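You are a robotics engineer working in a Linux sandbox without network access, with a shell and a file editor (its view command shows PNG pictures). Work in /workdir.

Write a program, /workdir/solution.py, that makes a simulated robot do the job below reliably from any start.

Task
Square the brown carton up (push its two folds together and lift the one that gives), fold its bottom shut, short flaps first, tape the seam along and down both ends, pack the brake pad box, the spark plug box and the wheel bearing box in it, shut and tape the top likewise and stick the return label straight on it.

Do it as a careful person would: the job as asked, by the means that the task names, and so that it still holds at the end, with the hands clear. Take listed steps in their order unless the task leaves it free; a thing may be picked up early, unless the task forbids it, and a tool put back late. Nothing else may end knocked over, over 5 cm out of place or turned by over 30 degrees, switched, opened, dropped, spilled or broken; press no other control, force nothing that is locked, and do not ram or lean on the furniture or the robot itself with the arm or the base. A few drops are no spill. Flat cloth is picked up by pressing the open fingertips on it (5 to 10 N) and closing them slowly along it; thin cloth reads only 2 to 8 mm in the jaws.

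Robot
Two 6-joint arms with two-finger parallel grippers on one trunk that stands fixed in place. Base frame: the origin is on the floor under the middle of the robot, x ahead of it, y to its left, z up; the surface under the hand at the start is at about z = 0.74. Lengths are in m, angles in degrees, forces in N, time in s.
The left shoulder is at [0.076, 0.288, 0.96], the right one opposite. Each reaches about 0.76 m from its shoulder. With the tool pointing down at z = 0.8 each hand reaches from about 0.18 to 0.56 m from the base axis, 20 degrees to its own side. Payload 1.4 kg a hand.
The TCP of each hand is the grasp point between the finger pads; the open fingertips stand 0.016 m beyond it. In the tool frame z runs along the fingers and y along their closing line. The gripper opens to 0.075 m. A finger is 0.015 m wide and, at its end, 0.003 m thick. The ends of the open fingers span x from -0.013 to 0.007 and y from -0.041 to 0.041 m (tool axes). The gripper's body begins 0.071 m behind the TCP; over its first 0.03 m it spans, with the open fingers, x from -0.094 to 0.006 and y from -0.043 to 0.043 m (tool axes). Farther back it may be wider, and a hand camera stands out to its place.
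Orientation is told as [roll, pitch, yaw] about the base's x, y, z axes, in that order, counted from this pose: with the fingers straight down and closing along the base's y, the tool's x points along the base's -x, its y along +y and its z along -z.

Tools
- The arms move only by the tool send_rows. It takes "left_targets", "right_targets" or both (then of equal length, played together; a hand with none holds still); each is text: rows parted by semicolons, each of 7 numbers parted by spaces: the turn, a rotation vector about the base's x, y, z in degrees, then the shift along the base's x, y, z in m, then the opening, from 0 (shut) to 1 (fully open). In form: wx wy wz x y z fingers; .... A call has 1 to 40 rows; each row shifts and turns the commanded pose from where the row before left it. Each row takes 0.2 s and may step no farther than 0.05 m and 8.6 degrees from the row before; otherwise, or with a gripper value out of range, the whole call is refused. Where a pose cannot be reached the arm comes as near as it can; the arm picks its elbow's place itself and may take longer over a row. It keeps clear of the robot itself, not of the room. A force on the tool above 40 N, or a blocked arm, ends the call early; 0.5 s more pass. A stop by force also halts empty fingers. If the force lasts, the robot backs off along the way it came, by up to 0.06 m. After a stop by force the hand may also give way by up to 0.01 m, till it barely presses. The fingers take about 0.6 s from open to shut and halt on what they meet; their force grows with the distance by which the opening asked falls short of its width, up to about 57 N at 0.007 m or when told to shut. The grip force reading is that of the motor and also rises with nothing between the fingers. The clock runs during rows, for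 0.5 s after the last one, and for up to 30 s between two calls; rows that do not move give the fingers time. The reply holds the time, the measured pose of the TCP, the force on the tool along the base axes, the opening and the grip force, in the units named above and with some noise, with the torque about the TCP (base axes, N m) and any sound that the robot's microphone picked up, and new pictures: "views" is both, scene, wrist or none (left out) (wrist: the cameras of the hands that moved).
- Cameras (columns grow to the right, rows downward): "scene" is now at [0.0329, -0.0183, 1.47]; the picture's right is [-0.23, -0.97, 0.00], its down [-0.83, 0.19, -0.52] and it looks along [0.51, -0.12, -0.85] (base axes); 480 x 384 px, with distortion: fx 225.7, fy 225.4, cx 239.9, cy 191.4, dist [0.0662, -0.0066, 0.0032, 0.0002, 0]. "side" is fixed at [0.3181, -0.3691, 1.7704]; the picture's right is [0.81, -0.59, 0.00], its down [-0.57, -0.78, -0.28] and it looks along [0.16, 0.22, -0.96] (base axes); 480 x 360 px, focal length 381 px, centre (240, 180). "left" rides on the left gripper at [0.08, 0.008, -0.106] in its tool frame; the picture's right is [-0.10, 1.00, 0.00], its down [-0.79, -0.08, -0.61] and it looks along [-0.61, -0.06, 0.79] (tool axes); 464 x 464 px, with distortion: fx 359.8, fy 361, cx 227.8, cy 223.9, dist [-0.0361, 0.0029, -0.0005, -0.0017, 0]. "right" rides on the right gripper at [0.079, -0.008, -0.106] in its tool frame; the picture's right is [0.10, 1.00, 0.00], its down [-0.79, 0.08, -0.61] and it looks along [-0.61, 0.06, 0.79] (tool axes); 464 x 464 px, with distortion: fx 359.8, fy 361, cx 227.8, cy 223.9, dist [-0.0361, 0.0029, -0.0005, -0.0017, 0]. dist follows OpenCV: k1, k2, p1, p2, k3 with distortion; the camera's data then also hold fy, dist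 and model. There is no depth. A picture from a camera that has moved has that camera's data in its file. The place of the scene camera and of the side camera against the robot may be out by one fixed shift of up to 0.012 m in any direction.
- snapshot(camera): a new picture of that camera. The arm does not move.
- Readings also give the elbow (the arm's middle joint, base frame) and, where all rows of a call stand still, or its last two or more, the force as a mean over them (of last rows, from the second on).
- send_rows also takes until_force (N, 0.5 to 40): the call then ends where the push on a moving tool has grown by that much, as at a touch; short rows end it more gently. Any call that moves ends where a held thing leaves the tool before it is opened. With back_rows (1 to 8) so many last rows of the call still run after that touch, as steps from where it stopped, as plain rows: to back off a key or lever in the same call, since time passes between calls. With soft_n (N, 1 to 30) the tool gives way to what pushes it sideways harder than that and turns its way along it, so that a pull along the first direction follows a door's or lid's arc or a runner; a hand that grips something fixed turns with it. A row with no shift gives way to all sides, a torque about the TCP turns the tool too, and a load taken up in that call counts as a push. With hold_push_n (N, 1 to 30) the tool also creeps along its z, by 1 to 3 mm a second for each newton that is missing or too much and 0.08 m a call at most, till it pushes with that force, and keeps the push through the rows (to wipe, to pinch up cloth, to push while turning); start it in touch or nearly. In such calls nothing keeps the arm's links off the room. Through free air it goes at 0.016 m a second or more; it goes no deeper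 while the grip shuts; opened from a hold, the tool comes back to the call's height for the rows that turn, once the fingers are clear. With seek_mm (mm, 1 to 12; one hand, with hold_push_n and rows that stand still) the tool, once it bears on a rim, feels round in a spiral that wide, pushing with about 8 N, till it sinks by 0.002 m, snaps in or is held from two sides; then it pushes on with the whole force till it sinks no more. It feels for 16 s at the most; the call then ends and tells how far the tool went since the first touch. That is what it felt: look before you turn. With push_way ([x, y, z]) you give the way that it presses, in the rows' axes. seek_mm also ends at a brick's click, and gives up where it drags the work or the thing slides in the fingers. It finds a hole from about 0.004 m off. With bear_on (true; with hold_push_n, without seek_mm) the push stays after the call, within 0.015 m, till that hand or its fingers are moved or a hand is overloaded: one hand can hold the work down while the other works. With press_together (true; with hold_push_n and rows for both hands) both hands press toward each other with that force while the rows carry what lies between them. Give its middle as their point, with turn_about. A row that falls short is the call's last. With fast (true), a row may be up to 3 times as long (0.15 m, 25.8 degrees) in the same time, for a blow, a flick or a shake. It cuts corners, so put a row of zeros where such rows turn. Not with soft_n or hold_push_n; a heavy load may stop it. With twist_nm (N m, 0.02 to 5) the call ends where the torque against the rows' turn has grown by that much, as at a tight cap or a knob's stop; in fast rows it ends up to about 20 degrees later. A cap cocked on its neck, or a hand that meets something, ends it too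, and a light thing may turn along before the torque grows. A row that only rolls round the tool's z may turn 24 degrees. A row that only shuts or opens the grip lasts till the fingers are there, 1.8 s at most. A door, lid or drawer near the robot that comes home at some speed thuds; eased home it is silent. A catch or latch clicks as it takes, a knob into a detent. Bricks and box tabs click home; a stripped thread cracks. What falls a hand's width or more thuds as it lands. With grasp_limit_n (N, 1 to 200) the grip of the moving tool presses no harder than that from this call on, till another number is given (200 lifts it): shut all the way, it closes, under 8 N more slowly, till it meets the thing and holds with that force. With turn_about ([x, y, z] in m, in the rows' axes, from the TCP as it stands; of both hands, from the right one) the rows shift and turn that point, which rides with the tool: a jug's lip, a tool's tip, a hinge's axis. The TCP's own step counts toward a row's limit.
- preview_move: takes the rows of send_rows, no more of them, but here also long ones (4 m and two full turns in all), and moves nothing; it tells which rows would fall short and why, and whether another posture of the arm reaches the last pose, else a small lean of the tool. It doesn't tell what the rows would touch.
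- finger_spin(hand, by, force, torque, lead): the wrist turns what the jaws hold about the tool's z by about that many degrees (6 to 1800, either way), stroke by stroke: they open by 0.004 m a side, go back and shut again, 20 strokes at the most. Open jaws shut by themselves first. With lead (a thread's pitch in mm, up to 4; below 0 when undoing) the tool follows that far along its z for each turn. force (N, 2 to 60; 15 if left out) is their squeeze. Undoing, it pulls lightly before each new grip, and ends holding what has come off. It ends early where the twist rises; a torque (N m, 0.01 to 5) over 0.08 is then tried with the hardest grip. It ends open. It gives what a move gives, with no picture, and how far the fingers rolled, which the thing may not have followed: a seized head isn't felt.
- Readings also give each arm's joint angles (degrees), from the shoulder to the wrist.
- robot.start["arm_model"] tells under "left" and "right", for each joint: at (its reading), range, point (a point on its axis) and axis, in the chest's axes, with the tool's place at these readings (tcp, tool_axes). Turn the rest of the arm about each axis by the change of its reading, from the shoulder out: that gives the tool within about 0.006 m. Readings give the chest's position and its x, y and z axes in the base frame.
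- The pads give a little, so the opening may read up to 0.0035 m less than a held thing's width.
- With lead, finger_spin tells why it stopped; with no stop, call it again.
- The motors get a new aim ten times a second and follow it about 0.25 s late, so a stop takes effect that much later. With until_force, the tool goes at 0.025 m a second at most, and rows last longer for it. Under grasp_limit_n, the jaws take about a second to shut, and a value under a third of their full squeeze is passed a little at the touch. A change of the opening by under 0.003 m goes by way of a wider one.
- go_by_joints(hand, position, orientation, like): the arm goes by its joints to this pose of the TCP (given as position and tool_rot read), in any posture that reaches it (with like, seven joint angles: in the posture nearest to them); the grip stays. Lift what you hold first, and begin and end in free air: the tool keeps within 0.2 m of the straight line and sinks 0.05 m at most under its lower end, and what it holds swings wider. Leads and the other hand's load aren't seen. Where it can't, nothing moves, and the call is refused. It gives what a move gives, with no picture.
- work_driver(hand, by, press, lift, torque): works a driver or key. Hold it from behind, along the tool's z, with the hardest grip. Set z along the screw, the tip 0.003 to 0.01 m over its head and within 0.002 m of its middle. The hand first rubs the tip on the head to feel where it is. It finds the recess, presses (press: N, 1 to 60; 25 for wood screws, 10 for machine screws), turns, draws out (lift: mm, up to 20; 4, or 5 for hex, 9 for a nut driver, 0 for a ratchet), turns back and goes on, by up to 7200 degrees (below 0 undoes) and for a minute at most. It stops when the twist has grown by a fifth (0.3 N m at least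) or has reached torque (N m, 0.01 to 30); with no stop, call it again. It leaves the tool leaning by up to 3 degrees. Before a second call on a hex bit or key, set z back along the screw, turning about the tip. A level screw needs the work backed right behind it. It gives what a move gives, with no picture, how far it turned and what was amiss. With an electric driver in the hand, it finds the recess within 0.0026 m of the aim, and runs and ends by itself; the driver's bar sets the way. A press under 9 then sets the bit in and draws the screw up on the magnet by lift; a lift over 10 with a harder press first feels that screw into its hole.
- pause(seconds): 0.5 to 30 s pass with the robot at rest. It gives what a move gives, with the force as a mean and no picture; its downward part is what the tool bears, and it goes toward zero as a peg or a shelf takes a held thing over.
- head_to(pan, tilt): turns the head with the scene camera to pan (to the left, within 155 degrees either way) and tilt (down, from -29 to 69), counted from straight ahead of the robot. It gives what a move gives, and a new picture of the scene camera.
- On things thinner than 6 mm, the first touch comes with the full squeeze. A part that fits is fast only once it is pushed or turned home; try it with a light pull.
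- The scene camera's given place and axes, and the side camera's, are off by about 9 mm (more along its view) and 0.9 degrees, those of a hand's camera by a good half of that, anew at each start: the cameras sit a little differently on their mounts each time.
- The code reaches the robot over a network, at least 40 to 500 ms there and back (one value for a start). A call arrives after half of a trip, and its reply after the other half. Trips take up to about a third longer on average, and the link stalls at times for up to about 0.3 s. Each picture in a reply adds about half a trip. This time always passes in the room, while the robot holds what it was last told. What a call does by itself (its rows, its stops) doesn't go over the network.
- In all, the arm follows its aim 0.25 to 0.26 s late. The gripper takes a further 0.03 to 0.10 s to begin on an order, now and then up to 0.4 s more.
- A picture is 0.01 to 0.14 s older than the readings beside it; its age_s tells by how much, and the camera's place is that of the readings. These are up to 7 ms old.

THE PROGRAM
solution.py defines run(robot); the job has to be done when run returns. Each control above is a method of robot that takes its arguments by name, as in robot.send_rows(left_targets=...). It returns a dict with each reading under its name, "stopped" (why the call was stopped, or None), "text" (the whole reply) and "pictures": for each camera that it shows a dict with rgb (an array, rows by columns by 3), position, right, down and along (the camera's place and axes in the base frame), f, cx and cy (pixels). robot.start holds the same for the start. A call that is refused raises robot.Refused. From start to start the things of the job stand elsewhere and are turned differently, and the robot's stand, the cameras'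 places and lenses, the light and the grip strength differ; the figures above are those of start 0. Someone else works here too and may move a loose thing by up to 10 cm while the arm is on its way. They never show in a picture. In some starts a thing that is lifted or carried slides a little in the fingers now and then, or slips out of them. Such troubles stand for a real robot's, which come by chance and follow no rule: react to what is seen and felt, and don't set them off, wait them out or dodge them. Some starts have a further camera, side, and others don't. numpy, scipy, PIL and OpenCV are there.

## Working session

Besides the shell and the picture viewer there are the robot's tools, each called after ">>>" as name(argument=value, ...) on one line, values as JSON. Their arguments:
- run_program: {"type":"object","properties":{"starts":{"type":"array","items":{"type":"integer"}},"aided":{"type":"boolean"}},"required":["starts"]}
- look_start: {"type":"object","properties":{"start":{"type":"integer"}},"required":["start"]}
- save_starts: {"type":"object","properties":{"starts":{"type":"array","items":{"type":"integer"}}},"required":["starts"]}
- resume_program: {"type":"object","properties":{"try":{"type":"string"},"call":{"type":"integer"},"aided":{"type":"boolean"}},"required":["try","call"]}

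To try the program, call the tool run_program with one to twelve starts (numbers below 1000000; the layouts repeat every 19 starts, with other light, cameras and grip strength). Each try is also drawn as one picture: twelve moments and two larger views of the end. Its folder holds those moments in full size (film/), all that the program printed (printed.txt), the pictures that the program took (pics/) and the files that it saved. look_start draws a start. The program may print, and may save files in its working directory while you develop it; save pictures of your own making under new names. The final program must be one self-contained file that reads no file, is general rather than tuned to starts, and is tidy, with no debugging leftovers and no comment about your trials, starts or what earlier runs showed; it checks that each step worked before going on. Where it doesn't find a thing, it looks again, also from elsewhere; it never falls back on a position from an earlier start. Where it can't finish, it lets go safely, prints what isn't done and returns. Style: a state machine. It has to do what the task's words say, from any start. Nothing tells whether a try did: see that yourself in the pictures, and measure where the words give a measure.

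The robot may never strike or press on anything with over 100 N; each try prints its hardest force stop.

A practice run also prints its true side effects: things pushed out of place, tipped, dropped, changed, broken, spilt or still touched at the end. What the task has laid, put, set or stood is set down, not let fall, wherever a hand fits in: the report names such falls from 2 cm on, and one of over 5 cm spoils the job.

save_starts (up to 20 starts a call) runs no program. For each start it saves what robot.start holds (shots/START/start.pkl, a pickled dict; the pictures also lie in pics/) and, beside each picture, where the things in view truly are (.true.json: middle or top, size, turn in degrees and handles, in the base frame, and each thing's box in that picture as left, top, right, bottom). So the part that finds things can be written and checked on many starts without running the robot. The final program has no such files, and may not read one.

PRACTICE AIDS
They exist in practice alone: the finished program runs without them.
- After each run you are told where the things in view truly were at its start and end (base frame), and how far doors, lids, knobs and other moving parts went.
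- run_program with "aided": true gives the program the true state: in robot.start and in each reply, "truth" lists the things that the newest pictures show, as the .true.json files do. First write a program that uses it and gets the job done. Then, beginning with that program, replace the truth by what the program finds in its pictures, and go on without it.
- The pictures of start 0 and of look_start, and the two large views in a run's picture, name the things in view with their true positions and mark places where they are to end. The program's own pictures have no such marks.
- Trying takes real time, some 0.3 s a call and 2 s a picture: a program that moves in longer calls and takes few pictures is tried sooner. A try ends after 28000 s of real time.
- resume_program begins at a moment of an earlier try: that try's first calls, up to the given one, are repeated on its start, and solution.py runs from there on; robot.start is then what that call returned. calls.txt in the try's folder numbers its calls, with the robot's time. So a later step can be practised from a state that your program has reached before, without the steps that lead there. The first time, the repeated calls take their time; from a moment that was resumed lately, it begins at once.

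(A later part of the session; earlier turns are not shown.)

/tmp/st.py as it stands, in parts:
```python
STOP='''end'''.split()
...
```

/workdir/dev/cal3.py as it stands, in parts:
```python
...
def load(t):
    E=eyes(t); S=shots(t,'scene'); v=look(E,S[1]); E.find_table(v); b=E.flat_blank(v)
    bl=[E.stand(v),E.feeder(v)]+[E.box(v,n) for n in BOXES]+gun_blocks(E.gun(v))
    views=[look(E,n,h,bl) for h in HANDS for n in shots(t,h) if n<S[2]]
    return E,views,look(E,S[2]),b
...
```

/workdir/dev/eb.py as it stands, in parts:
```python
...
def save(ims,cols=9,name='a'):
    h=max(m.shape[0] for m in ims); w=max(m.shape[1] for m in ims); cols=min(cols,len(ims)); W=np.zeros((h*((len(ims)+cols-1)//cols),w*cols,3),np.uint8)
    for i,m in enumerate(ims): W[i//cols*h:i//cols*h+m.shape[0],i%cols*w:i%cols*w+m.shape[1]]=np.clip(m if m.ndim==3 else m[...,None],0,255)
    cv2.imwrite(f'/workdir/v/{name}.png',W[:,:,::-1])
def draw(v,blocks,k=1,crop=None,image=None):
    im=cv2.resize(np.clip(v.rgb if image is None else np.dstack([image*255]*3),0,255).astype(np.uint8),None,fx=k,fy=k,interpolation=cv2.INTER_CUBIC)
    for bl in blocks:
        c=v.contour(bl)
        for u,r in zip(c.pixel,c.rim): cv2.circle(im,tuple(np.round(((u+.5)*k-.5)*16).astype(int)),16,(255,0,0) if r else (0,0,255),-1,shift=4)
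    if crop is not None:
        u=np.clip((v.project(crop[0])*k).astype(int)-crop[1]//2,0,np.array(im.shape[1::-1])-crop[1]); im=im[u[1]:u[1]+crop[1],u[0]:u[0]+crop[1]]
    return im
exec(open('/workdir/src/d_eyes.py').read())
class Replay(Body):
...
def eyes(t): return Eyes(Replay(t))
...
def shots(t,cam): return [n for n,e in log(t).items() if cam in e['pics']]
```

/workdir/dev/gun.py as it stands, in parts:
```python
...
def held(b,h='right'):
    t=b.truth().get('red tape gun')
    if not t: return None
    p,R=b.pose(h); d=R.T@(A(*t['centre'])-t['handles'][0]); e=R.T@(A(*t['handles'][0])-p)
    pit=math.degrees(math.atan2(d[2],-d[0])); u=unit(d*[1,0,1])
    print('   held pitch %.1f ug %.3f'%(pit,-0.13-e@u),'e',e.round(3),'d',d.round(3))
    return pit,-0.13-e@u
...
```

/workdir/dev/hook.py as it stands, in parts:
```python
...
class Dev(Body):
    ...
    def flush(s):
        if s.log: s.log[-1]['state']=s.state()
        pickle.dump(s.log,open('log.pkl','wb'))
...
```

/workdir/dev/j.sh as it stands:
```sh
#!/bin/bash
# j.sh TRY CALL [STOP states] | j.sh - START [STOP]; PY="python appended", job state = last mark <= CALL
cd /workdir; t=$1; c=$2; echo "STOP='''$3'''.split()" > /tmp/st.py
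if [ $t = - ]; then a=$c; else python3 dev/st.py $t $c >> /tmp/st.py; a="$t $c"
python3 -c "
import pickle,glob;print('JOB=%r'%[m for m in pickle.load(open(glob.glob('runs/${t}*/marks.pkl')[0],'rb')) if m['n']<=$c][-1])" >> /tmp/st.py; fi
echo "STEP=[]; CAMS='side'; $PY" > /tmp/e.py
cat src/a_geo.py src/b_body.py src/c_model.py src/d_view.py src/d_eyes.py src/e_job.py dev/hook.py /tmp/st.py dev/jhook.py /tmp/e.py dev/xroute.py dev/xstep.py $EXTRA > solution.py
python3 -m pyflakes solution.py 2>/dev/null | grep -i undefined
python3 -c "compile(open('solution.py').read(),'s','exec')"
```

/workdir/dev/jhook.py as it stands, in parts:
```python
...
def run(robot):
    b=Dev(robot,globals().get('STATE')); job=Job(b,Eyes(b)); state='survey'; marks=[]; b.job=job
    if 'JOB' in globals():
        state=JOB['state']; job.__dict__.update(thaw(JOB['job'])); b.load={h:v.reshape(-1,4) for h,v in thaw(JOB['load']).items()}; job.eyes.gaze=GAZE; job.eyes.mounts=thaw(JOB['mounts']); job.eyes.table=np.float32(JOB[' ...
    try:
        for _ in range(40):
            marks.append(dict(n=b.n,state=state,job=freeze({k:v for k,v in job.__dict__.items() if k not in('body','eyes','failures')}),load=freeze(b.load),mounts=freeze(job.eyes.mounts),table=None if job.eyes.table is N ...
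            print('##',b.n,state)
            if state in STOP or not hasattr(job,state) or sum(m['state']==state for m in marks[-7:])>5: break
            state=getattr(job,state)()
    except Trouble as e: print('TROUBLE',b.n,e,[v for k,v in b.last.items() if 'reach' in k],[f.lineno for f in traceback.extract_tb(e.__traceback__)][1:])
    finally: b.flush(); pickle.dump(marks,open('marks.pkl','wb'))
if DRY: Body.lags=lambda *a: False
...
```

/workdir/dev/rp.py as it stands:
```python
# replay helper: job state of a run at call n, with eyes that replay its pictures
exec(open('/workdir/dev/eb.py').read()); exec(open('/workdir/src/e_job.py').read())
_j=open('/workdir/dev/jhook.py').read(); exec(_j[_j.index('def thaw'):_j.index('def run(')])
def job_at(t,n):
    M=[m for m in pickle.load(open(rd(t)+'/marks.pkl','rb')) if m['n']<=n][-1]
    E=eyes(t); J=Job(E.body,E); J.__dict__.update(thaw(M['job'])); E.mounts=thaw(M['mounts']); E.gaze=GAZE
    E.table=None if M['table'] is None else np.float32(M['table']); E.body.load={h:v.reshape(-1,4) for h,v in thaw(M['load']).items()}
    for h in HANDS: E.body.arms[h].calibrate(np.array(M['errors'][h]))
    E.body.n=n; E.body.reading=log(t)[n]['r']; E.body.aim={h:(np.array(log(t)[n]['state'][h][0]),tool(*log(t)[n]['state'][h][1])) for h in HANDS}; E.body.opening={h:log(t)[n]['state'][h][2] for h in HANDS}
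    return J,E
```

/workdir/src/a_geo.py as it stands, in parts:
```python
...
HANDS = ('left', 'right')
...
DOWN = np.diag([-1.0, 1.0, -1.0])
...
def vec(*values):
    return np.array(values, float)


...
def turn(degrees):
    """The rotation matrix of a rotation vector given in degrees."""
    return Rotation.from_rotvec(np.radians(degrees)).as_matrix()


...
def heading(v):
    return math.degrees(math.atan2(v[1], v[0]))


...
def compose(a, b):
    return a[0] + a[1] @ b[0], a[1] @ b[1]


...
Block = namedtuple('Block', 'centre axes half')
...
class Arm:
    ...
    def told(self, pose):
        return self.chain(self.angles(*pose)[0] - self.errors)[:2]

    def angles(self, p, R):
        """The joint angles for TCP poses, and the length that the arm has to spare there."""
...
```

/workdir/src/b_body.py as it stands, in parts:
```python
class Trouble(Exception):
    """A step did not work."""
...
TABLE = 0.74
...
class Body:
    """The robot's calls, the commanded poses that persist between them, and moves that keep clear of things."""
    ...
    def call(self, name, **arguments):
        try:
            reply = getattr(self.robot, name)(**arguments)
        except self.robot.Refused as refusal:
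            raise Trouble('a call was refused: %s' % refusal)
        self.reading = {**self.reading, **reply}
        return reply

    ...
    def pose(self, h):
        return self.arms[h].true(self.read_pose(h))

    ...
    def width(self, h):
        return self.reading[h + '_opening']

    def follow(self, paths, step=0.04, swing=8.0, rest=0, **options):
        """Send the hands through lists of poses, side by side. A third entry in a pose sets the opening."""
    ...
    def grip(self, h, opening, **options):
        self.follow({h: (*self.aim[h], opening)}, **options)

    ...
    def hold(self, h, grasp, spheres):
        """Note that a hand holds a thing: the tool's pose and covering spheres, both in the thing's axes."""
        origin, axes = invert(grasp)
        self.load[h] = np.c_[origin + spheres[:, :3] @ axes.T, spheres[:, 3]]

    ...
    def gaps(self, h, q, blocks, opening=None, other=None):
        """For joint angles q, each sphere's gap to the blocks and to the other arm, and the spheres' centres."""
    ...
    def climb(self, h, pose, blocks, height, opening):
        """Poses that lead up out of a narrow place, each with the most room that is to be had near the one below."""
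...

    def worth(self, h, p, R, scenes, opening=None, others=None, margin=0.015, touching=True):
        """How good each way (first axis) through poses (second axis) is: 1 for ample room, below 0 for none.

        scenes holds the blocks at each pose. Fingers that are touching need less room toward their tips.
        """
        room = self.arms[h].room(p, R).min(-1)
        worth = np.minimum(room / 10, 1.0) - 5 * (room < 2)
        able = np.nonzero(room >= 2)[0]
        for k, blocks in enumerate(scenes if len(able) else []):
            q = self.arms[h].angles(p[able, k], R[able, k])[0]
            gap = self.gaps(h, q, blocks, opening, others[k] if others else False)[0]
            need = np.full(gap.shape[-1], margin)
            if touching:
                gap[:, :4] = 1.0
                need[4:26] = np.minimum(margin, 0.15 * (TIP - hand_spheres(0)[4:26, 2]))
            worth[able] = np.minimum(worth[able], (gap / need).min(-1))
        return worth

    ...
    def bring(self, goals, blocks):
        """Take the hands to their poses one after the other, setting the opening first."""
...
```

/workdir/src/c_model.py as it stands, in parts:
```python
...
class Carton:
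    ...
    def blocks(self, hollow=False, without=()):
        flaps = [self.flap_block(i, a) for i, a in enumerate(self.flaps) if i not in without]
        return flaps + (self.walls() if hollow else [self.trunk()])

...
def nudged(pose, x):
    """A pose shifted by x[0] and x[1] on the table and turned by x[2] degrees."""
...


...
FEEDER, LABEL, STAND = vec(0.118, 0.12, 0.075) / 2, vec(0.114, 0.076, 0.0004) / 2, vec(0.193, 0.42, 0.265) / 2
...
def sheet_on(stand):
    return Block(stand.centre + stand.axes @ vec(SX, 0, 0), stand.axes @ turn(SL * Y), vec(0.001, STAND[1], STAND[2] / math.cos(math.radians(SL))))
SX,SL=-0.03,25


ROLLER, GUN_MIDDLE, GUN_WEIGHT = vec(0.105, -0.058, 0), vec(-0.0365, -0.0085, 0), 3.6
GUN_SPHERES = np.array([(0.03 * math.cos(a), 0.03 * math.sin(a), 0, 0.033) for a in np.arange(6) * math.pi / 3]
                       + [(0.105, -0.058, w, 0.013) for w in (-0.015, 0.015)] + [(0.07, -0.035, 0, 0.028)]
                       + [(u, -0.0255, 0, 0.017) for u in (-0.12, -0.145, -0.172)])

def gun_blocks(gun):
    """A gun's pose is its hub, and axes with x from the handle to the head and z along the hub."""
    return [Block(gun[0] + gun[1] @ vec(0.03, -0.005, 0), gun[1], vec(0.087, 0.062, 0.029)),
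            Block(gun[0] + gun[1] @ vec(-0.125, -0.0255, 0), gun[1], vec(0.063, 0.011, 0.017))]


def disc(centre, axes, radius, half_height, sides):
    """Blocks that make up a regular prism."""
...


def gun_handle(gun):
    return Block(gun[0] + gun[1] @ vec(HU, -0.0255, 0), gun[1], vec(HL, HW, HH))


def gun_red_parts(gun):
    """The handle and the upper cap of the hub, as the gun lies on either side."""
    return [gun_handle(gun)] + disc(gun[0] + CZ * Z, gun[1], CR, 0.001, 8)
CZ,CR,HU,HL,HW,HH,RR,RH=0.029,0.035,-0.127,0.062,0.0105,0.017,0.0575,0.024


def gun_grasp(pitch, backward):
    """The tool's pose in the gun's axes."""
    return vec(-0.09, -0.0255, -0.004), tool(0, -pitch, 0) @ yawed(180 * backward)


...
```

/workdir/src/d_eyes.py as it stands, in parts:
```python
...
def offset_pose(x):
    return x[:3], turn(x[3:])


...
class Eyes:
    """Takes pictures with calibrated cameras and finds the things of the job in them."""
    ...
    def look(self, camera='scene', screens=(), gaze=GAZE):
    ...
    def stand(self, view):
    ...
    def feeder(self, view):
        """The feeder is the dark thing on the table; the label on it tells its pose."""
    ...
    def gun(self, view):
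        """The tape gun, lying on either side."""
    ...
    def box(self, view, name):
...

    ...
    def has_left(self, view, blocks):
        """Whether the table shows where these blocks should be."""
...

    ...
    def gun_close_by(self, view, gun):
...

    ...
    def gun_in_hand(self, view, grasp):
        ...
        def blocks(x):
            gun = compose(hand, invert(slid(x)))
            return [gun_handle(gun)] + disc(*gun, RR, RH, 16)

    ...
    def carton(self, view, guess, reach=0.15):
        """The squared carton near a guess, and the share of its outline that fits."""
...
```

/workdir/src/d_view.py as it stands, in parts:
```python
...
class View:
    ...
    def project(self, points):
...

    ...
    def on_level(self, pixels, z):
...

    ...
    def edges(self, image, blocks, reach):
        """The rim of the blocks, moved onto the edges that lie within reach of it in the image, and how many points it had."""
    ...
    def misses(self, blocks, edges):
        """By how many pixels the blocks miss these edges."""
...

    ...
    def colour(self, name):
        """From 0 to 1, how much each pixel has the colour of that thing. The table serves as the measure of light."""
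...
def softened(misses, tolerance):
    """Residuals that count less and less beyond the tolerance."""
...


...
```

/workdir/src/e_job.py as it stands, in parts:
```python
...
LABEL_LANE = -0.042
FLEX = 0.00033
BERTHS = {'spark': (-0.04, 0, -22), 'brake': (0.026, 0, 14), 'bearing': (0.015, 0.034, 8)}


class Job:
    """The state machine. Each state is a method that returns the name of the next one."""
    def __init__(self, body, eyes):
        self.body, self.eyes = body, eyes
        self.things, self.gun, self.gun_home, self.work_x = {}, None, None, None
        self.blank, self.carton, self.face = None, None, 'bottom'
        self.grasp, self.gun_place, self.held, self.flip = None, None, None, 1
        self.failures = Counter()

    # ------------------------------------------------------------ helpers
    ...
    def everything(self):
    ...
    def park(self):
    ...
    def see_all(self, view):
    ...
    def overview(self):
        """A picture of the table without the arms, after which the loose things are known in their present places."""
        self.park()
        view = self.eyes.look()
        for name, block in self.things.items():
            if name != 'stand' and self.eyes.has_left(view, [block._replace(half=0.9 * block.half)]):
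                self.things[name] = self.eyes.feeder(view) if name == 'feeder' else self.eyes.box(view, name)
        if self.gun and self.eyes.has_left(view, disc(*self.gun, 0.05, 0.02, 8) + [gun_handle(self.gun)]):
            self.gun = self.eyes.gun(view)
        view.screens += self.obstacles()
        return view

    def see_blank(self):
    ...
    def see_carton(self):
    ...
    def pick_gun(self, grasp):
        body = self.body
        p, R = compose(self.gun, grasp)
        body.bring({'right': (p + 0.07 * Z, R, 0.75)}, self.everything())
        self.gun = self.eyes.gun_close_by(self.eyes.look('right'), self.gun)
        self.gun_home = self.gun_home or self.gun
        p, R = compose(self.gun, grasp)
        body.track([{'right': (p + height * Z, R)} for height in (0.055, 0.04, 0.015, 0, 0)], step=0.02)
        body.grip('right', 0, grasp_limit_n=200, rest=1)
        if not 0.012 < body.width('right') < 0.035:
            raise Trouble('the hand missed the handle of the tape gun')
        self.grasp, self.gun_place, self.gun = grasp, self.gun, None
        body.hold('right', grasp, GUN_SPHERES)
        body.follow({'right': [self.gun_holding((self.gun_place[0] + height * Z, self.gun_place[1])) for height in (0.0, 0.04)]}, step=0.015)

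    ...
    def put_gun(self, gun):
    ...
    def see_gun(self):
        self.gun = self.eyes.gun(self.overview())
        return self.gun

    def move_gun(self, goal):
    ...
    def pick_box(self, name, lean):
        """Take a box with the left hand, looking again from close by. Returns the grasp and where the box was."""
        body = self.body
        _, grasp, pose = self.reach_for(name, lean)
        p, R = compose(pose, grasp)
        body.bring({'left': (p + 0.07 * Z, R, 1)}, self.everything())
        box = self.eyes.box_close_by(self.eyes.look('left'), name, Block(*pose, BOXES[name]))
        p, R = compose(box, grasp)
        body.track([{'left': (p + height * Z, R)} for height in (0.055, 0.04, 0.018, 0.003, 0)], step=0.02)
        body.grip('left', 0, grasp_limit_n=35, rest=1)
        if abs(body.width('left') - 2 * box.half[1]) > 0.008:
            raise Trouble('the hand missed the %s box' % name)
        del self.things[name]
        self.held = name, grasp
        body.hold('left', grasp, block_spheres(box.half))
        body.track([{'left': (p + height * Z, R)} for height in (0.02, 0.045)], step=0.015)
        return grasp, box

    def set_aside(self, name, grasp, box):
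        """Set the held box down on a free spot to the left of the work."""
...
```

View /workdir/v/a.png

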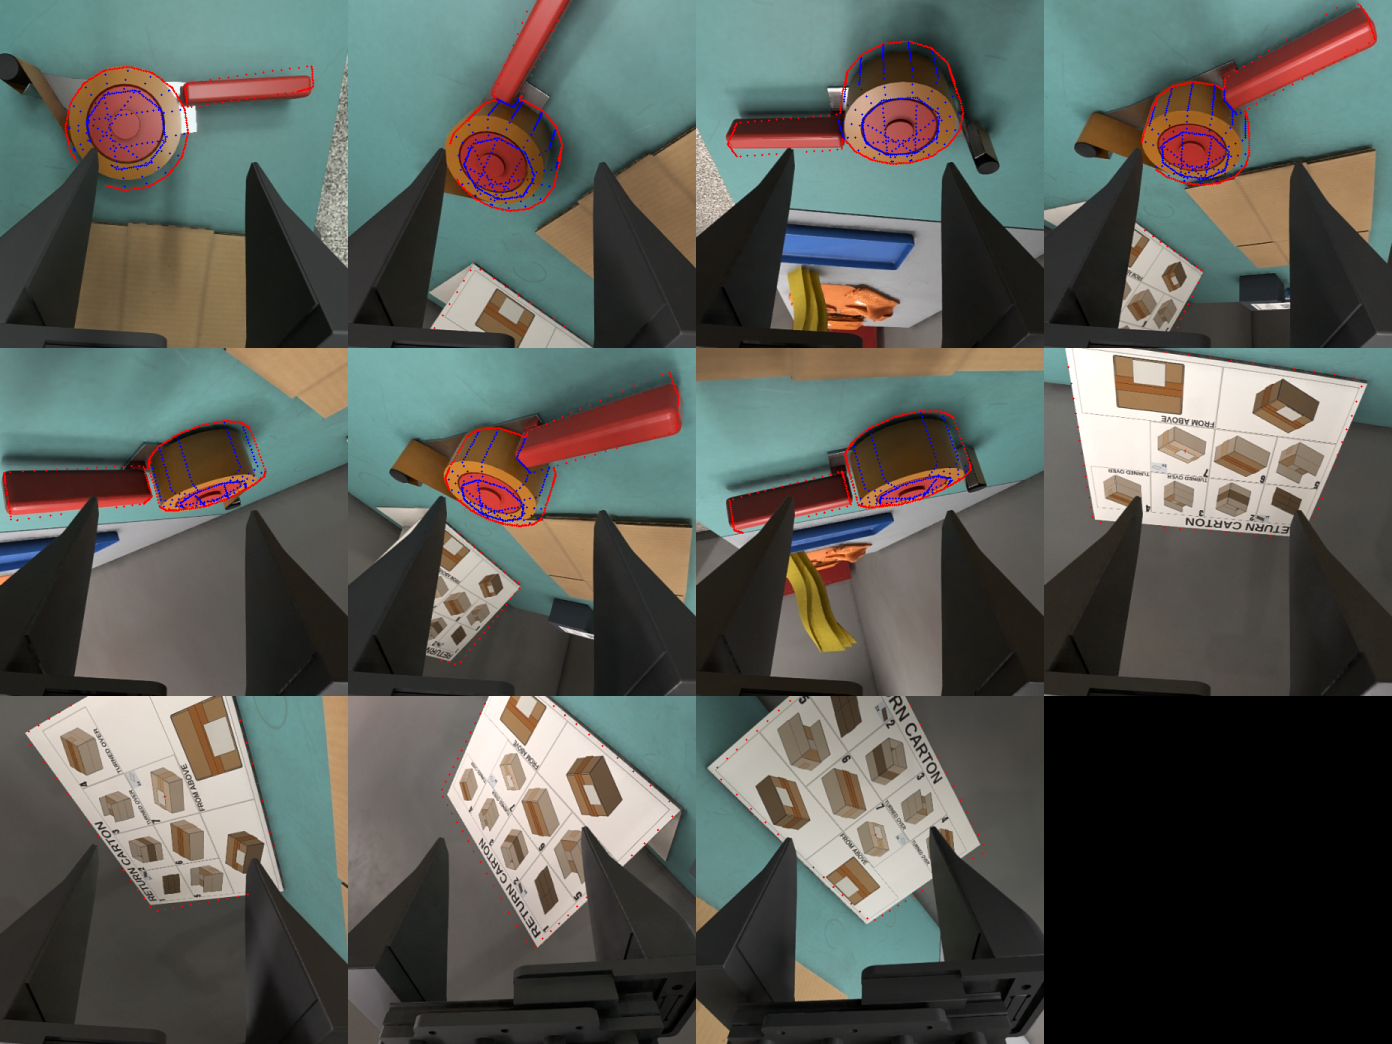

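```bash
cd /workdir && cat > /tmp/a.py <<'EOF'
exec(open('/workdir/dev/rp.py').read())
J,E=job_at('086',63)
V=[look(E,n,'right') for n in shots('086','right')[:7]]; P=[v.pose for v in V]
names='x y yaw HU HL HW HH HV HZ CH CZ CR RR RH z'.split()
x0=np.array([0,0,0,-.125,.06,.011,.017,-.0255,0,.004,.027,.038,.0555,.024,0]); sp=np.r_[.01,.01,5,[.004]*12,([.002]*3+[.3]*3)*7]
def parts(x):
    d=dict(zip(names,x0+x[:15])); g=nudged(J.gun,x); g=(g[0]+d['z']*Z,g[1])
    c=g[0]+g[1]@vec(d['HU'],d['HV'],d['HZ'])
    H=[Block(c,g[1],vec(d['HL'],d['HW'],d['HH']-d['CH'])),Block(c,g[1],vec(d['HL'],d['HW']-d['CH'],d['HH']))]
    return H,disc(g[0]+d['CZ']*Z,g[1],d['CR'],0.0005,16),disc(*g,d['RR'],d['RH'],24)
x=0*sp
def setv(x):
    for i,v in enumerate(V): v.pose=compose(P[i],offset_pose(x[15+6*i:21+6*i]))
for reach in (14,8,4,3):
    setv(x); H,C,Rl=parts(x); ed=[]
    for v in V:
        v.screens=[]; a=v.edges(v.colour('gun'),H+Rl,reach)[0]
        v.screens=[b._replace(half=b.half*(1,1,.9)) for b in Rl]; b=v.edges(v.colour('red'),H+C,reach)[0]; ed.append((a,b))
    def res(x):
        setv(x); H,C,Rl=parts(x)
        return np.concatenate([np.r_[softened(v.misses(H+Rl,a),1.5),softened(v.misses(H+C,b),1.5)] for v,(a,b) in zip(V,ed)]+[x/sp])
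    x=least_squares(res,x,x_scale=sp,max_nfev=8).x
    print(dict(zip(names,(x0+x[:15]).round(4).tolist())),np.abs(res(x)).mean())
print(heading(J.gun[1][:,0])+x[2],nudged(J.gun,x)[0]); print(x[15:].reshape(-1,6))
setv(x); H,C,Rl=parts(x)
for v in V: v.screens=[]
save([draw(v,[H+Rl,C]) for v in (V[0],V[2],V[5])])
EOF
python3 /tmp/a.py
```

```text
{'x': -0.0002, 'y': -0.0073, 'yaw': -3.5819, 'HU': -0.1242, 'HL': 0.0642, 'HW': 0.0097, 'HH': 0.0151, 'HV': -0.0249, 'HZ': -0.0004, 'CH': 0.0009, 'CZ': 0.024, 'CR': 0.0365, 'RR': 0.0523, 'RH': 0.0245, 'z': 0.0009} 0.49312816463645076
{'x': 0.0005, 'y': -0.0077, 'yaw': -4.5217, 'HU': -0.1239, 'HL': 0.0638, 'HW': 0.0094, 'HH': 0.0149, 'HV': -0.0267, 'HZ': 0.0001, 'CH': 0.0003, 'CZ': 0.024, 'CR': 0.0369, 'RR': 0.0525, 'RH': 0.0246, 'z': 0.0005} 0.3694810577205318
{'x': 0.0007, 'y': -0.0077, 'yaw': -4.6671, 'HU': -0.1239, 'HL': 0.0638, 'HW': 0.0094, 'HH': 0.0149, 'HV': -0.0271, 'HZ': 0.0002, 'CH': 0.0002, 'CZ': 0.024, 'CR': 0.0369, 'RR': 0.0526, 'RH': 0.0246, 'z': 0.0003} 0.33799228493875166
{'x': 0.0008, 'y': -0.0077, 'yaw': -4.6873, 'HU': -0.1239, 'HL': 0.0638, 'HW': 0.0094, 'HH': 0.0149, 'HV': -0.0271, 'HZ': 0.0002, 'CH': 0.0002, 'CZ': 0.024, 'CR': 0.0369, 'RR': 0.0526, 'RH': 0.0246, 'z': 0.0003} 0.33149989562199483
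8.167563614594119 [ 0.5105 -0.4793  0.769 ]
[[-0.0003  0.0003 -0.0004  0.4657  0.2744  0.1948]
 [ 0.0015  0.0002  0.0002  0.0414  0.0081 -0.4439]
 [ 0.0013  0.0023 -0.      0.0454 -0.2495 -0.0596]
 [ 0.0003  0.0003 -0.0005  0.0067 -0.124  -0.2462]
 [-0.0004 -0.0019  0.0003 -0.2369 -0.017  -0.4805]
 [ 0.0005  0.0008  0.0001  0.1733 -0.0337  0.0034]
 [-0.0008 -0.0006  0.0007 -0.1286  0.1582 -0.4839]]
```

View /workdir/v/a.png

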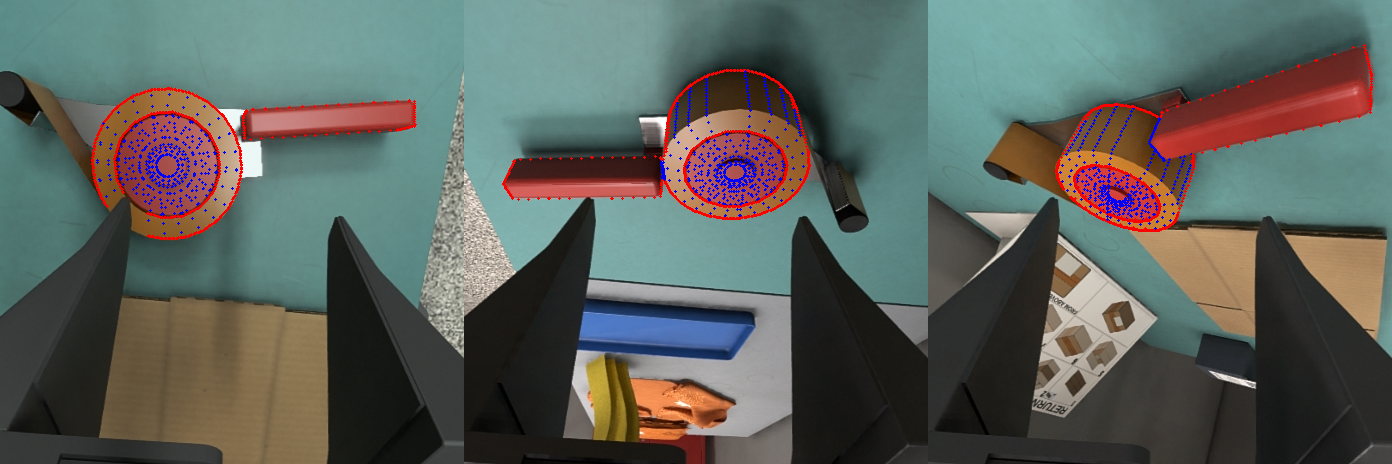

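```bash
cd /workdir && python3 - <<'EOF'
s=open('src/c_model.py').read()
s=s.replace("""vec(HU, -0.0255, 0), gun[1], vec(HL, HW, HH))""","""vec(-0.124, -0.027, 0), gun[1], vec(0.064, 0.0095, 0.015))""")
s=s.replace("""disc(gun[0] + CZ * Z, gun[1], CR, 0.001, 8)
CZ,CR,HU,HL,HW,HH,RR,RH=0.029,0.035,-0.127,0.062,0.0105,0.017,0.0575,0.024
""","""disc(gun[0] + 0.024 * Z, gun[1], 0.0365, 0.001, 12)
""")
s=s.replace("vec(-0.09, -0.0255, -0.004)","vec(-0.09, -0.027, -0.004)").replace("(u, -0.0255, 0, 0.017)","(u, -0.027, 0, 0.017)").replace("vec(-0.125, -0.0255, 0), gun[1], vec(0.063, 0.011, 0.017)","vec(-0.124, -0.027, 0), gun[1], vec(0.064, 0.011, 0.017)")
s=s.replace("""    return Block(stand.centre + stand.axes @ vec(SX, 0, 0), stand.axes @ turn(SL * Y), vec(0.001, STAND[1], STAND[2] / math.cos(math.radians(SL))))
SX,SL=-0.03,25
""","""    return Block(stand.centre - 0.03 * stand.axes[:, 0], stand.axes @ turn(25 * Y), vec(0.001, STAND[1], 0.146))
""")
open('src/c_model.py','w').write(s)
s=open('src/d_eyes.py').read()
s=s.replace("disc(*gun, RR, RH, 16)","disc(*gun, 0.0525, 0.0245, 24)")
open('src/d_eyes.py','w').write(s)
s=open('src/e_job.py').read()
s=s.replace("body.bring({'right': (p + 0.07 * Z, R, 0.75)}","body.bring({'right': (p + 0.08 * Z + 0.02 * R[:, 0], R, 0.75)}")
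s=s.replace("body.bring({'left': (p + 0.07 * Z, R, 1)}","body.bring({'left': (p + 0.08 * Z + 0.035 * R[:, 0], R, 1)}")
s=s.replace("disc(*self.gun, 0.05, 0.02, 8)","disc(*self.gun, 0.045, 0.02, 8)")
open('src/e_job.py','w').write(s)
EOF
cat > /tmp/a.py <<'EOF'
exec(open('/workdir/dev/rp.py').read())
_m=Eyes.match
def m(s,*a,**k):
    r=_m(s,*a,**k); print('  ',r[0][0],round(heading(r[0][1][:,0]),1),r[0][1][2,2],round(r[1],2)); return r
Eyes.match=m
for n in (40,176):
    J,E=job_at('085',n); v=look(E,n); g=E.gun(v)
J,E=job_at('086',63)
for n in shots('086','right')[:7]:
    v=look(E,n,'right'); 
    with suppress(Unseen): g2=E.gun_close_by(v,g)
    if n==64: print(v.project(g2[0]+g2[1]@(ROLLER+.025*Z)), g2[1].T@(v.on_level([[11,86]],.769+.026)[0]-g2[0]))
    if n==68: print(v.project(g2[0]+g2[1]@(ROLLER+.025*Z)), g2[1].T@(v.on_level([[853-464,217]],.769+.026)[0]-g2[0]))
EOF
python3 /tmp/a.py
```

```text
   [ 0.5111 -0.4755  0.769 ] 8.4 0.9999999999999999 0.95
   [ 0.5111 -0.4756  0.769 ] 30.0 -0.9999999999999999 0.75
   [ 0.5111 -0.4756  0.769 ] 8.0 0.9999999999999999 0.94
   [ 0.5111 -0.4756  0.769 ] 29.6 -1.0 0.76
   [ 0.5111 -0.4755  0.769 ] 8.3 0.9999999999999999 0.96
   [ 0.5111 -0.4756  0.769 ] 30.4 -1.0 0.74
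   [ 0.5112 -0.4756  0.769 ] 8.0 0.9999999999999999 0.95
   [ 0.5111 -0.4755  0.769 ] 29.6 -1.0 0.75
   [ 0.5112 -0.4775  0.769 ] 8.1 0.9999999999999999 0.97
   close tape gun 0.97
[ 7.672  90.4667] [ 0.1018 -0.0605  0.026 ]
   [ 0.5114 -0.4806  0.769 ] 7.7 0.9999999999999999 0.99
   close tape gun 0.99
   [ 0.5098 -0.4766  0.769 ] 8.9 0.9999999999999998 0.96
   close tape gun 0.96
[391.7971 220.4202] [ 0.1006 -0.052   0.026 ]
   [ 0.5101 -0.4794  0.769 ] 7.9 0.9999999999999999 0.98
   close tape gun 0.98
   [ 0.5133 -0.4824  0.769 ] 7.4 0.9999999999999998 0.94
   close tape gun 0.94
   [ 0.5113 -0.4791  0.769 ] 8.2 0.9999999999999998 0.95
   close tape gun 0.95
   [ 0.512 -0.482  0.769] 6.6 0.9999999999999999 1.0
   close tape gun 1.0
```

```bash
cd /workdir && sed -i 's/vec(0.105, -0.058, 0), vec(-0.0365/vec(0.103, -0.058, 0), vec(-0.0365/' src/c_model.py && dev/j.sh 085 175 "done"
```

```text
(no output)
```

>>> resume_program(try="085_start14", call=175, aided=true)

```text
start 14: the program ran to its end; ended at 400 s after 1 calls; force stops 0; side effects: none; picture: runs/087_start14/film.png
truly, at the start (base frame, m): brown carton middle [0.46, -0.06, 0.742], turned -90.0 degrees; brake pad box middle [0.321, 0.267, 0.757], turned -93.0 degrees; brown carton inside top [0.415, -0.06, 0.828], turned -90.0 degrees; spark plug box middle [0.365, 0.119, 0.753], turned -65.0 degrees; wheel bearing box middle [0.545, 0.323, 0.752], turned 61.0 degrees; return label middle [0.585, 0.19, 0.815], turned -90.0 degrees; brown carton front bottom flap middle [0.366, -0.06, 0.742], turned to 0.0 degrees (shut 90.0, open 0.0); brown carton left bottom flap middle [0.37, -0.025, 0.749], turned to 0.0 degrees (shut 90.0, open 0.0); brown carton back bottom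 flap middle [0.366, -0.23, 0.752], turned to 0.0 degrees (shut 90.0, open 0.0); brown carton left wall middle [0.46, -0.025, 0.749], turned to 2.0 degrees (shut 90.0, open 0.0); brown carton back wall middle [0.46, -0.23, 0.752], turned to 178.0 degrees (shut 90.0, open 0.0); brown carton left top flap middle [0.55, -0.025, 0.749], turned to 0.0 degrees (shut 90.0, open 0.0); brown carton front top flap middle [0.554, -0.06, 0.742], turned to 0.0 degrees (shut 90.0, open 0.0); label feeder middle [0.611, 0.19, 0.777], turned -90.0 degrees; brown carton back top flap middle [0.554, -0.23, 0.752], turned to 0.0 degrees (shut 90.0, open 0.0)
truly, at the end (base frame, m): brown carton middle [0.322, -0.247, 0.876], turned -54.0 degrees; brake pad box middle [0.321, 0.267, 0.757], turned -93.0 degrees; brown carton inside top [0.392, -0.195, 0.921], turned -54.0 degrees; spark plug box middle [0.431, 0.181, 0.753], turned -65.0 degrees; wheel bearing box middle [0.545, 0.323, 0.752], turned 61.0 degrees; return label middle [0.585, 0.19, 0.815], turned -90.0 degrees; brown carton front bottom flap middle [0.35, -0.226, 0.953], turned to 53.2 degrees (shut 90.0, open 0.0); brown carton right bottom flap middle [0.437, -0.258, 0.921], turned to 93.4 degrees (shut 90.0, open 0.0); brown carton front top flap middle [0.321, -0.247, 0.783], turned to -0.7 degrees (shut 90.0, open 0.0); red tape gun middle [0.484, -0.481, 0.769], turned 10.0 degrees; yellow filter element middle [0.02, 0.875, 0.769], turned 0.0 degrees; brown carton right top flap middle [0.463, -0.293, 0.787], turned to 0.0 degrees (shut 90.0, open 0.0)
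truly, parts that move: brown carton front bottom flap turns from 90 (shut) to 0 (open) degrees: 0 at the start, -0.7 to 90.7 on the way, 53.2 at the end; brown carton left bottom flap turns from 90 (shut) to 0 (open) degrees: 0 at the start, 0 to 172 on the way, 93.6 at the end; brown carton back bottom flap turns from 90 (shut) to 0 (open) degrees: 0 at the start, -13.7 to 86.4 on the way, 44.7 at the end; brown carton left wall turns from 90 (shut) to 0 (open) degrees: 2 at the start, 2 to 135 on the way, 90.6 at the end; brown carton back wall turns from 90 (shut) to 0 (open) degrees: 178 at the start, 45 to 178 on the way, 89.4 at the end; brown carton left top flap turns from 90 (shut) to 0 (open) degrees: 0 at the start, 0 to 0 on the way, 0 at the end; brown carton front top flap turns from 90 (shut) to 0 (open) degrees: 0 at the start, -1 to 8.9 on the way, -0.7 at the end; brown carton back top flap turns from 90 (shut) to 0 (open) degrees: 0 at the start, 0 to 1.9 on the way, 1.1 at the end
## 175 take_gun
TROUBLE 176 the tape gun is not seen [] [1709, 1683, 1060]
```

```bash
cd /workdir && python3 - <<'EOF'
s=open('src/e_job.py').read()
s=s.replace("""        self.gun = self.eyes.gun(self.overview())
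        return self.gun
""","""        self.park()
        self.gun = self.eyes.gun(self.eyes.look(screens=self.carton.blocks()))
        return self.gun
""")
s=s.replace("        self.failures = Counter()\n","        self.failures, self.visits, self.interrupted = Counter(), Counter(), None\n")
s=s.replace("""            if name != 'stand' and self.eyes.has_left(view, [block._replace(half=0.9 * block.half)]):
                self.things[name] = self.eyes.feeder(view) if name == 'feeder' else self.eyes.box(view, name)
        if self.gun and self.eyes.has_left(view, disc(*self.gun, 0.045, 0.02, 8) + [gun_handle(self.gun)]):
            self.gun = self.eyes.gun(view)
""","""            if name != 'stand' and self.eyes.has_left(view, [block._replace(half=0.9 * block.half)]):
                self.things[name] = self.eyes.feeder(view) if name == 'feeder' else self.eyes.box(view, name)
        if self.gun and self.eyes.has_left(view, disc(*self.gun, 0.045, 0.02, 8) + [gun_handle(self.gun)]):
            self.gun = self.eyes.gun(view)
""")
s+='''
    # ------------------------------------------------------------ the machine

    def step(self, state):
        """Run one state. A trouble leads to recovery, and a state that keeps failing leads to giving up."""
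        self.visits[state] += 1
        if self.visits[state] > MOST_VISITS or self.failures[state] > MOST_FAILURES:
            return 'give_up'
        try:
            return getattr(self, state)()
        except Trouble as trouble:
            print('Trouble in %s: %s.' % (state, trouble))
            self.failures[state] += 1
            if state != 'recover':
                self.interrupted = state
            return 'recover'

    def withdraw(self):
        """Get the hands out of what they were doing, and set down what they still hold."""
        body = self.body
        if self.grasp and body.width('right') < 0.01:
            self.grasp, self.gun, body.load['right'] = None, self.gun_place, np.zeros((0, 4))
        if self.held and body.width('left') < 0.02:
            self.things[self.held[0]], self.held, body.load['left'] = self.held[2], None, np.zeros((0, 4))
        body.follow({h: body.pose(h) for h in HANDS}, step=0.015)
        for h, holding in zip(HANDS, (self.held, self.grasp)):
            if not holding and body.opening[h] < 0.1 and body.width(h) > 0.0002:
                body.grip(h, 0.8, grasp_limit_n=200)
            body.back_out(h, self.everything())
        if self.grasp:
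            self.put_gun(self.gun_place)
        if self.held:
            self.set_aside(*self.held)
        self.park()
        for h in HANDS:
            body.settle(h)

    def recover(self):
        self.withdraw()
        if self.carton:
            self.see_carton()
        elif self.work_x:
            self.see_blank()
        return {'square': 'straighten', 'tape': 'take_gun', 'stick_label': 'take_label'}.get(self.interrupted, self.interrupted)

    def give_up(self):
        with suppress(Trouble):
            self.withdraw()
        print('Not done: everything from the step "%s" on, at the %s of the carton.' % (self.interrupted, self.face))
        return 'done'


def run(robot):
    body = Body(robot)
    job, state = Job(body, Eyes(body)), 'survey'
    while state != 'done':
        state = job.step(state)
'''
s=s.replace("FLEX = 0.00033\n","FLEX = 0.00033\nMOST_VISITS, MOST_FAILURES = 40, 6\n")
s=s.replace("        self.held = name, grasp\n","        self.held = name, grasp, box\n")
s=s.replace("""        self.park()
        self.see_all(eyes.look())
        views = []""","""        self.park()
        for h in HANDS:
            body.settle(h)
        self.see_all(eyes.look())
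        views = []""")
open('src/e_job.py','w').write(s)
s=open('src/b_body.py').read()
s=s.replace("""    def worth(self""","""    def back_out(self, h, blocks):
        \"\"\"Draw a hand that is near to things back along its fingers, and up into free air.\"\"\"
        p, R = self.aim[h]
        if self.gaps(h, self.arms[h].angles(p, R)[0], blocks, None, False)[0].min() < 0.015:
            start = p + 0.015 * Z - 0.03 * R[:, 2], R
            self.follow({h: self.climb(h, start, blocks, min(start[0][2] + 0.12, TABLE + 0.3), None)}, step=0.012, swing=4)

    def settle(self, h):
        \"\"\"Make the robot's commanded pose the one that is noted here, for stops can part the two.\"\"\"
        p, R = self.arms[h].told(self.aim[h])
        self.call('go_by_joints', hand=h, position=p.tolist(), orientation=Rotation.from_matrix(R @ DOWN).as_euler('xyz', degrees=True).tolist())

    def worth(self""")
open('src/b_body.py','w').write(s)
s=open('dev/jhook.py').read()
a=s.index("            print('##',b.n,state)"); b=s.index("    finally: b.flush()")
s=s[:a]+"""            if len(marks)<2 or marks[-2]['state']!=state: print('##',b.n,state)
            if state in STOP or not hasattr(job,state) or sum(m['state']==state for m in marks[-9:])>7 or job.visits['recover']>globals().get('MAXREC',4): break
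            state=job.step(state)
"""+s[b:]
s=s.replace("range(40)","range(120)").replace("'eyes','failures')","'eyes','failures','visits')")
s+='''
_T=Trouble.__init__
def _ti(s,*a):
    Exception.__init__(s,*a); s.where=[f.name+':%d'%f.lineno for f in traceback.extract_stack()[-4:-1]]
Trouble.__init__=_ti
Trouble.__str__=lambda s:'%s %s'%(s.args[0][:150],s.where)
'''
open('dev/jhook.py','w').write(s)
EOF
grep -n "go_by_joints" dev/*.py | head -3; PY="MAXREC=1" dev/j.sh 085 175 "done"
```

```text
dev/dry.py:31:    def go_by_joints(s,hand,position,orientation,like=None):
dev/dry2.py:38:    def go_by_joints(s,hand,position,orientation,like=None): s.c[hand]=(np.array(position),tool(*orientation)); return s.out()
dev/lib.py:62:        s.call('go_by_joints',hand=h,position=[float(v) for v in p],orientation=[float(v) for v in R2rpy(R)],**k); s.cmd[h]=(np.array(p,float),R); s.show([h]); s.rec('jump')
```

>>> resume_program(try="085_start14", call=175, aided=true)

```text
start 14: the program ran to its end; ended at 817 s after 250 calls; force stops 0; side effects: none; picture: runs/088_start14/film.png
truly, at the start (base frame, m): brown carton middle [0.46, -0.06, 0.742], turned -90.0 degrees; brake pad box middle [0.321, 0.267, 0.757], turned -93.0 degrees; brown carton inside top [0.415, -0.06, 0.828], turned -90.0 degrees; spark plug box middle [0.365, 0.119, 0.753], turned -65.0 degrees; wheel bearing box middle [0.545, 0.323, 0.752], turned 61.0 degrees; return label middle [0.585, 0.19, 0.815], turned -90.0 degrees; brown carton front bottom flap middle [0.366, -0.06, 0.742], turned to 0.0 degrees (shut 90.0, open 0.0); brown carton left bottom flap middle [0.37, -0.025, 0.749], turned to 0.0 degrees (shut 90.0, open 0.0); brown carton back bottom flap middle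 [0.366, -0.23, 0.752], turned to 0.0 degrees (shut 90.0, open 0.0); brown carton left wall middle [0.46, -0.025, 0.749], turned to 2.0 degrees (shut 90.0, open 0.0); brown carton back wall middle [0.46, -0.23, 0.752], turned to 178.0 degrees (shut 90.0, open 0.0); brown carton left top flap middle [0.55, -0.025, 0.749], turned to 0.0 degrees (shut 90.0, open 0.0); brown carton front top flap middle [0.554, -0.06, 0.742], turned to 0.0 degrees (shut 90.0, open 0.0); label feeder middle [0.611, 0.19, 0.777], turned -90.0 degrees; brown carton back top flap middle [0.554, -0.23, 0.752], turned to 0.0 degrees (shut 90.0, open 0.0)
truly, at the end (base frame, m): brown carton middle [0.437, -0.428, 0.863], turned 57.0 degrees; brake pad box middle [0.321, 0.267, 0.757], turned -93.0 degrees; brown carton inside top [0.521, -0.379, 0.866], turned 57.0 degrees; spark plug box middle [0.431, 0.181, 0.753], turned -65.0 degrees; wheel bearing box middle [0.545, 0.323, 0.752], turned 61.0 degrees; return label middle [0.585, 0.19, 0.815], turned -90.0 degrees; brown carton front top flap middle [0.358, -0.377, 0.863], turned to 0.4 degrees (shut 90.0, open 0.0); brown carton left top flap middle [0.406, -0.309, 0.985], turned to 0.1 degrees (shut 90.0, open 0.0); brown carton left wall middle [0.482, -0.358, 0.985], turned to 88.2 degrees (shut 90.0, open 0.0); brown carton front bottom flap middle [0.503, -0.419, 0.865], turned to 90.3 degrees (shut 90.0, open 0.0); brown carton left bottom flap middle [0.52, -0.383, 0.942], turned to 91.5 degrees (shut 90.0, open 0.0); brown carton right top flap middle [0.41, -0.303, 0.743], turned to 1.2 degrees (shut 90.0, open 0.0); brown carton back top flap middle [0.452, -0.231, 0.864], turned to 0.5 degrees (shut 90.0, open 0.0); brown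 carton back bottom flap middle [0.55, -0.345, 0.862], turned to 90.3 degrees (shut 90.0, open 0.0); brown carton right bottom flap middle [0.524, -0.376, 0.785], turned to 92.4 degrees (shut 90.0, open 0.0)
truly, parts that move: brown carton front bottom flap turns from 90 (shut) to 0 (open) degrees: 0 at the start, 0 to 90.4 on the way, 90.3 at the end; brown carton left bottom flap turns from 90 (shut) to 0 (open) degrees: 0 at the start, 0 to 93.6 on the way, 91.5 at the end; brown carton back bottom flap turns from 90 (shut) to 0 (open) degrees: 0 at the start, 0 to 90.4 on the way, 90.3 at the end; brown carton left wall turns from 90 (shut) to 0 (open) degrees: 2 at the start, 2 to 90.6 on the way, 88.2 at the end; brown carton back wall turns from 90 (shut) to 0 (open) degrees: 178 at the start, 89.4 to 178 on the way, 91.8 at the end; brown carton left top flap turns from 90 (shut) to 0 (open) degrees: 0 at the start, 0 to 0.1 on the way, 0.1 at the end; brown carton front top flap turns from 90 (shut) to 0 (open) degrees: 0 at the start, -2.3 to 2.7 on the way, 0.4 at the end; brown carton back top flap turns from 90 (shut) to 0 (open) degrees: 0 at the start, -1.5 to 3.9 on the way, 0.5 at the end
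## 175 take_gun
   close tape gun 0.99
   in hand [ 0.0082 -0.0047 -0.9118] 0.87
   close tape gun 0.92
## 201 tape
   in hand [0.0023 0.0036 3.7498] 0.87
   >> 211 : rip
   >> 215 : rip
   >> 216 : rip
   >> 223 : rip
   corner 0.04 [ 81.  65. 180.]
   >> 229 : snap, rip
   >> 230 : rip
   >> 231 : rip
   >> 232 : rip
   >> 241 : rip
   >> 243 : rip
   >> 245 : rip
   >> 246 : rip, snap
   in hand [-0.0149 -0.0009 10.8388] 0.18
Trouble in tape: a move was cut short: stopped in row 1 (right hand): the held thing left the tool; the commanded pose is now the measured one ['put_gun:1692', 'follow:2148', 'follow:299'].
## 255 recover
   K 261 [ 385 -207] 130 [90 90 90 90] | true [ 318 -253] -50 fbf 90 rbf 93 lbf 94
## 261 take_gun
   close tape gun 0.91
## 271 tape
   in hand [0.0027 0.0007 0.7333] 0.82
   >> 281 : rip
   >> 283 : rip
   >> 285 : rip
   >> 291 : rip
   >> 292 : rip
   >> 293 : rip
   >> 295 : rip
   corner 0.06 [ 81.  65. 180.]
   >> 299 : rip
   >> 301 : rip
   >> 302 : rip
   >> 303 : rip
   >> 304 : rip
   >> 315 : snap
   in hand [-0.0007  0.0003  0.7432] 0.78
## 327 check_tape
   K 329 [ 410 -222] 135 [90 90 90 90] | true [ 349 -274] -44 fbf 90 rbf 93 lbf 94
   tape [1. 0. 0.]
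## 334 take_gun
   clasp 0.8 [(array([-0.91, -0.  , -0.42]), 0.65), (array([ 0.47, -0.44, -0.76]), 0)] [0. 0. 0.]
   K 346 [ 389 -209] 129 [90 90 90 90] | true [ 321 -254] -51 fbf 90 rbf 93 rw 88 lbf 94
   close tape gun 0.87
## 356 tape
   in hand [0.0014 0.0004 4.3784] 0.82
   >> 366 : rip
   >> 369 : rip
   >> 376 : rip
   >> 378 : rip
   >> 380 : rip
   corner 0.06 [ 81.  65. 180.]
   >> 384 : rip
   >> 385 : rip
   >> 386 : rip
   >> 387 : rip
   >> 388 : rip
   >> 389 : rip
   >> 400 : snap
   in hand [ 0.0003  0.0002 -0.2667] 0.58
## 412 check_tape
   K 414 [ 475 -360] 147 [90 90 90 90] | true [ 437 -428] 57 lw 88 fbf 90 lbf 92 bbf 90 rbf 92
   tape [0.   0.08 0.  ]
## 419 take_gun
   clasp -16.96 [(array([-0.91, -0.  , -0.42]), 0.65), (array([ 0.37, -0.6 , -0.71]), 0)] [0. 0. 0.]
Trouble in take_gun: the hands have no room to clasp the carton ['take_gun:1724', 'shift_carton:1439', 'carry:1377'].
## 419 recover
   K 425 [ 475 -360] 147 [90 90 90 90] | true [ 437 -428] 57 lw 88 fbf 90 lbf 92 bbf 90 rbf 92
## 425 take_gun
```

```bash
cd /workdir && cat > /tmp/a.py <<'EOF'
exec(open('/workdir/dev/rp.py').read())
ims=[]
for c in ('scene','left','right'): print(c,shots('088',c))
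J,E=job_at('088',334)
for n,c in [(261,'scene'),(329,'scene')]+[(n,c) for c in('left','right') for n in shots('088',c) if 329<n<=334]+[(n,'right') for n in shots('088','right') if 200<n<256 or 320<n<327]+[(414,'scene')]:
    v=look(E,n,c); ims.append(draw(v,[],3,(J.carton.centre,464)) if c=='scene' else draw(v,[])); print(n,c)
save(ims,4); im=cv2.imread('v/a.png'); cv2.imwrite('v/a.png',cv2.resize(im,None,fx=.8,fy=.8,interpolation=cv2.INTER_AREA))
EOF
python3 /tmp/a.py
```

```text
scene [176, 192, 204, 261, 262, 274, 329, 330, 337, 346, 347, 359, 414, 415, 425]
left [332, 417]
right [178, 187, 194, 206, 254, 264, 276, 324, 334, 349, 361, 409, 419]
261 scene
329 scene
332 left
334 right
206 right
254 right
324 right
414 scene
```

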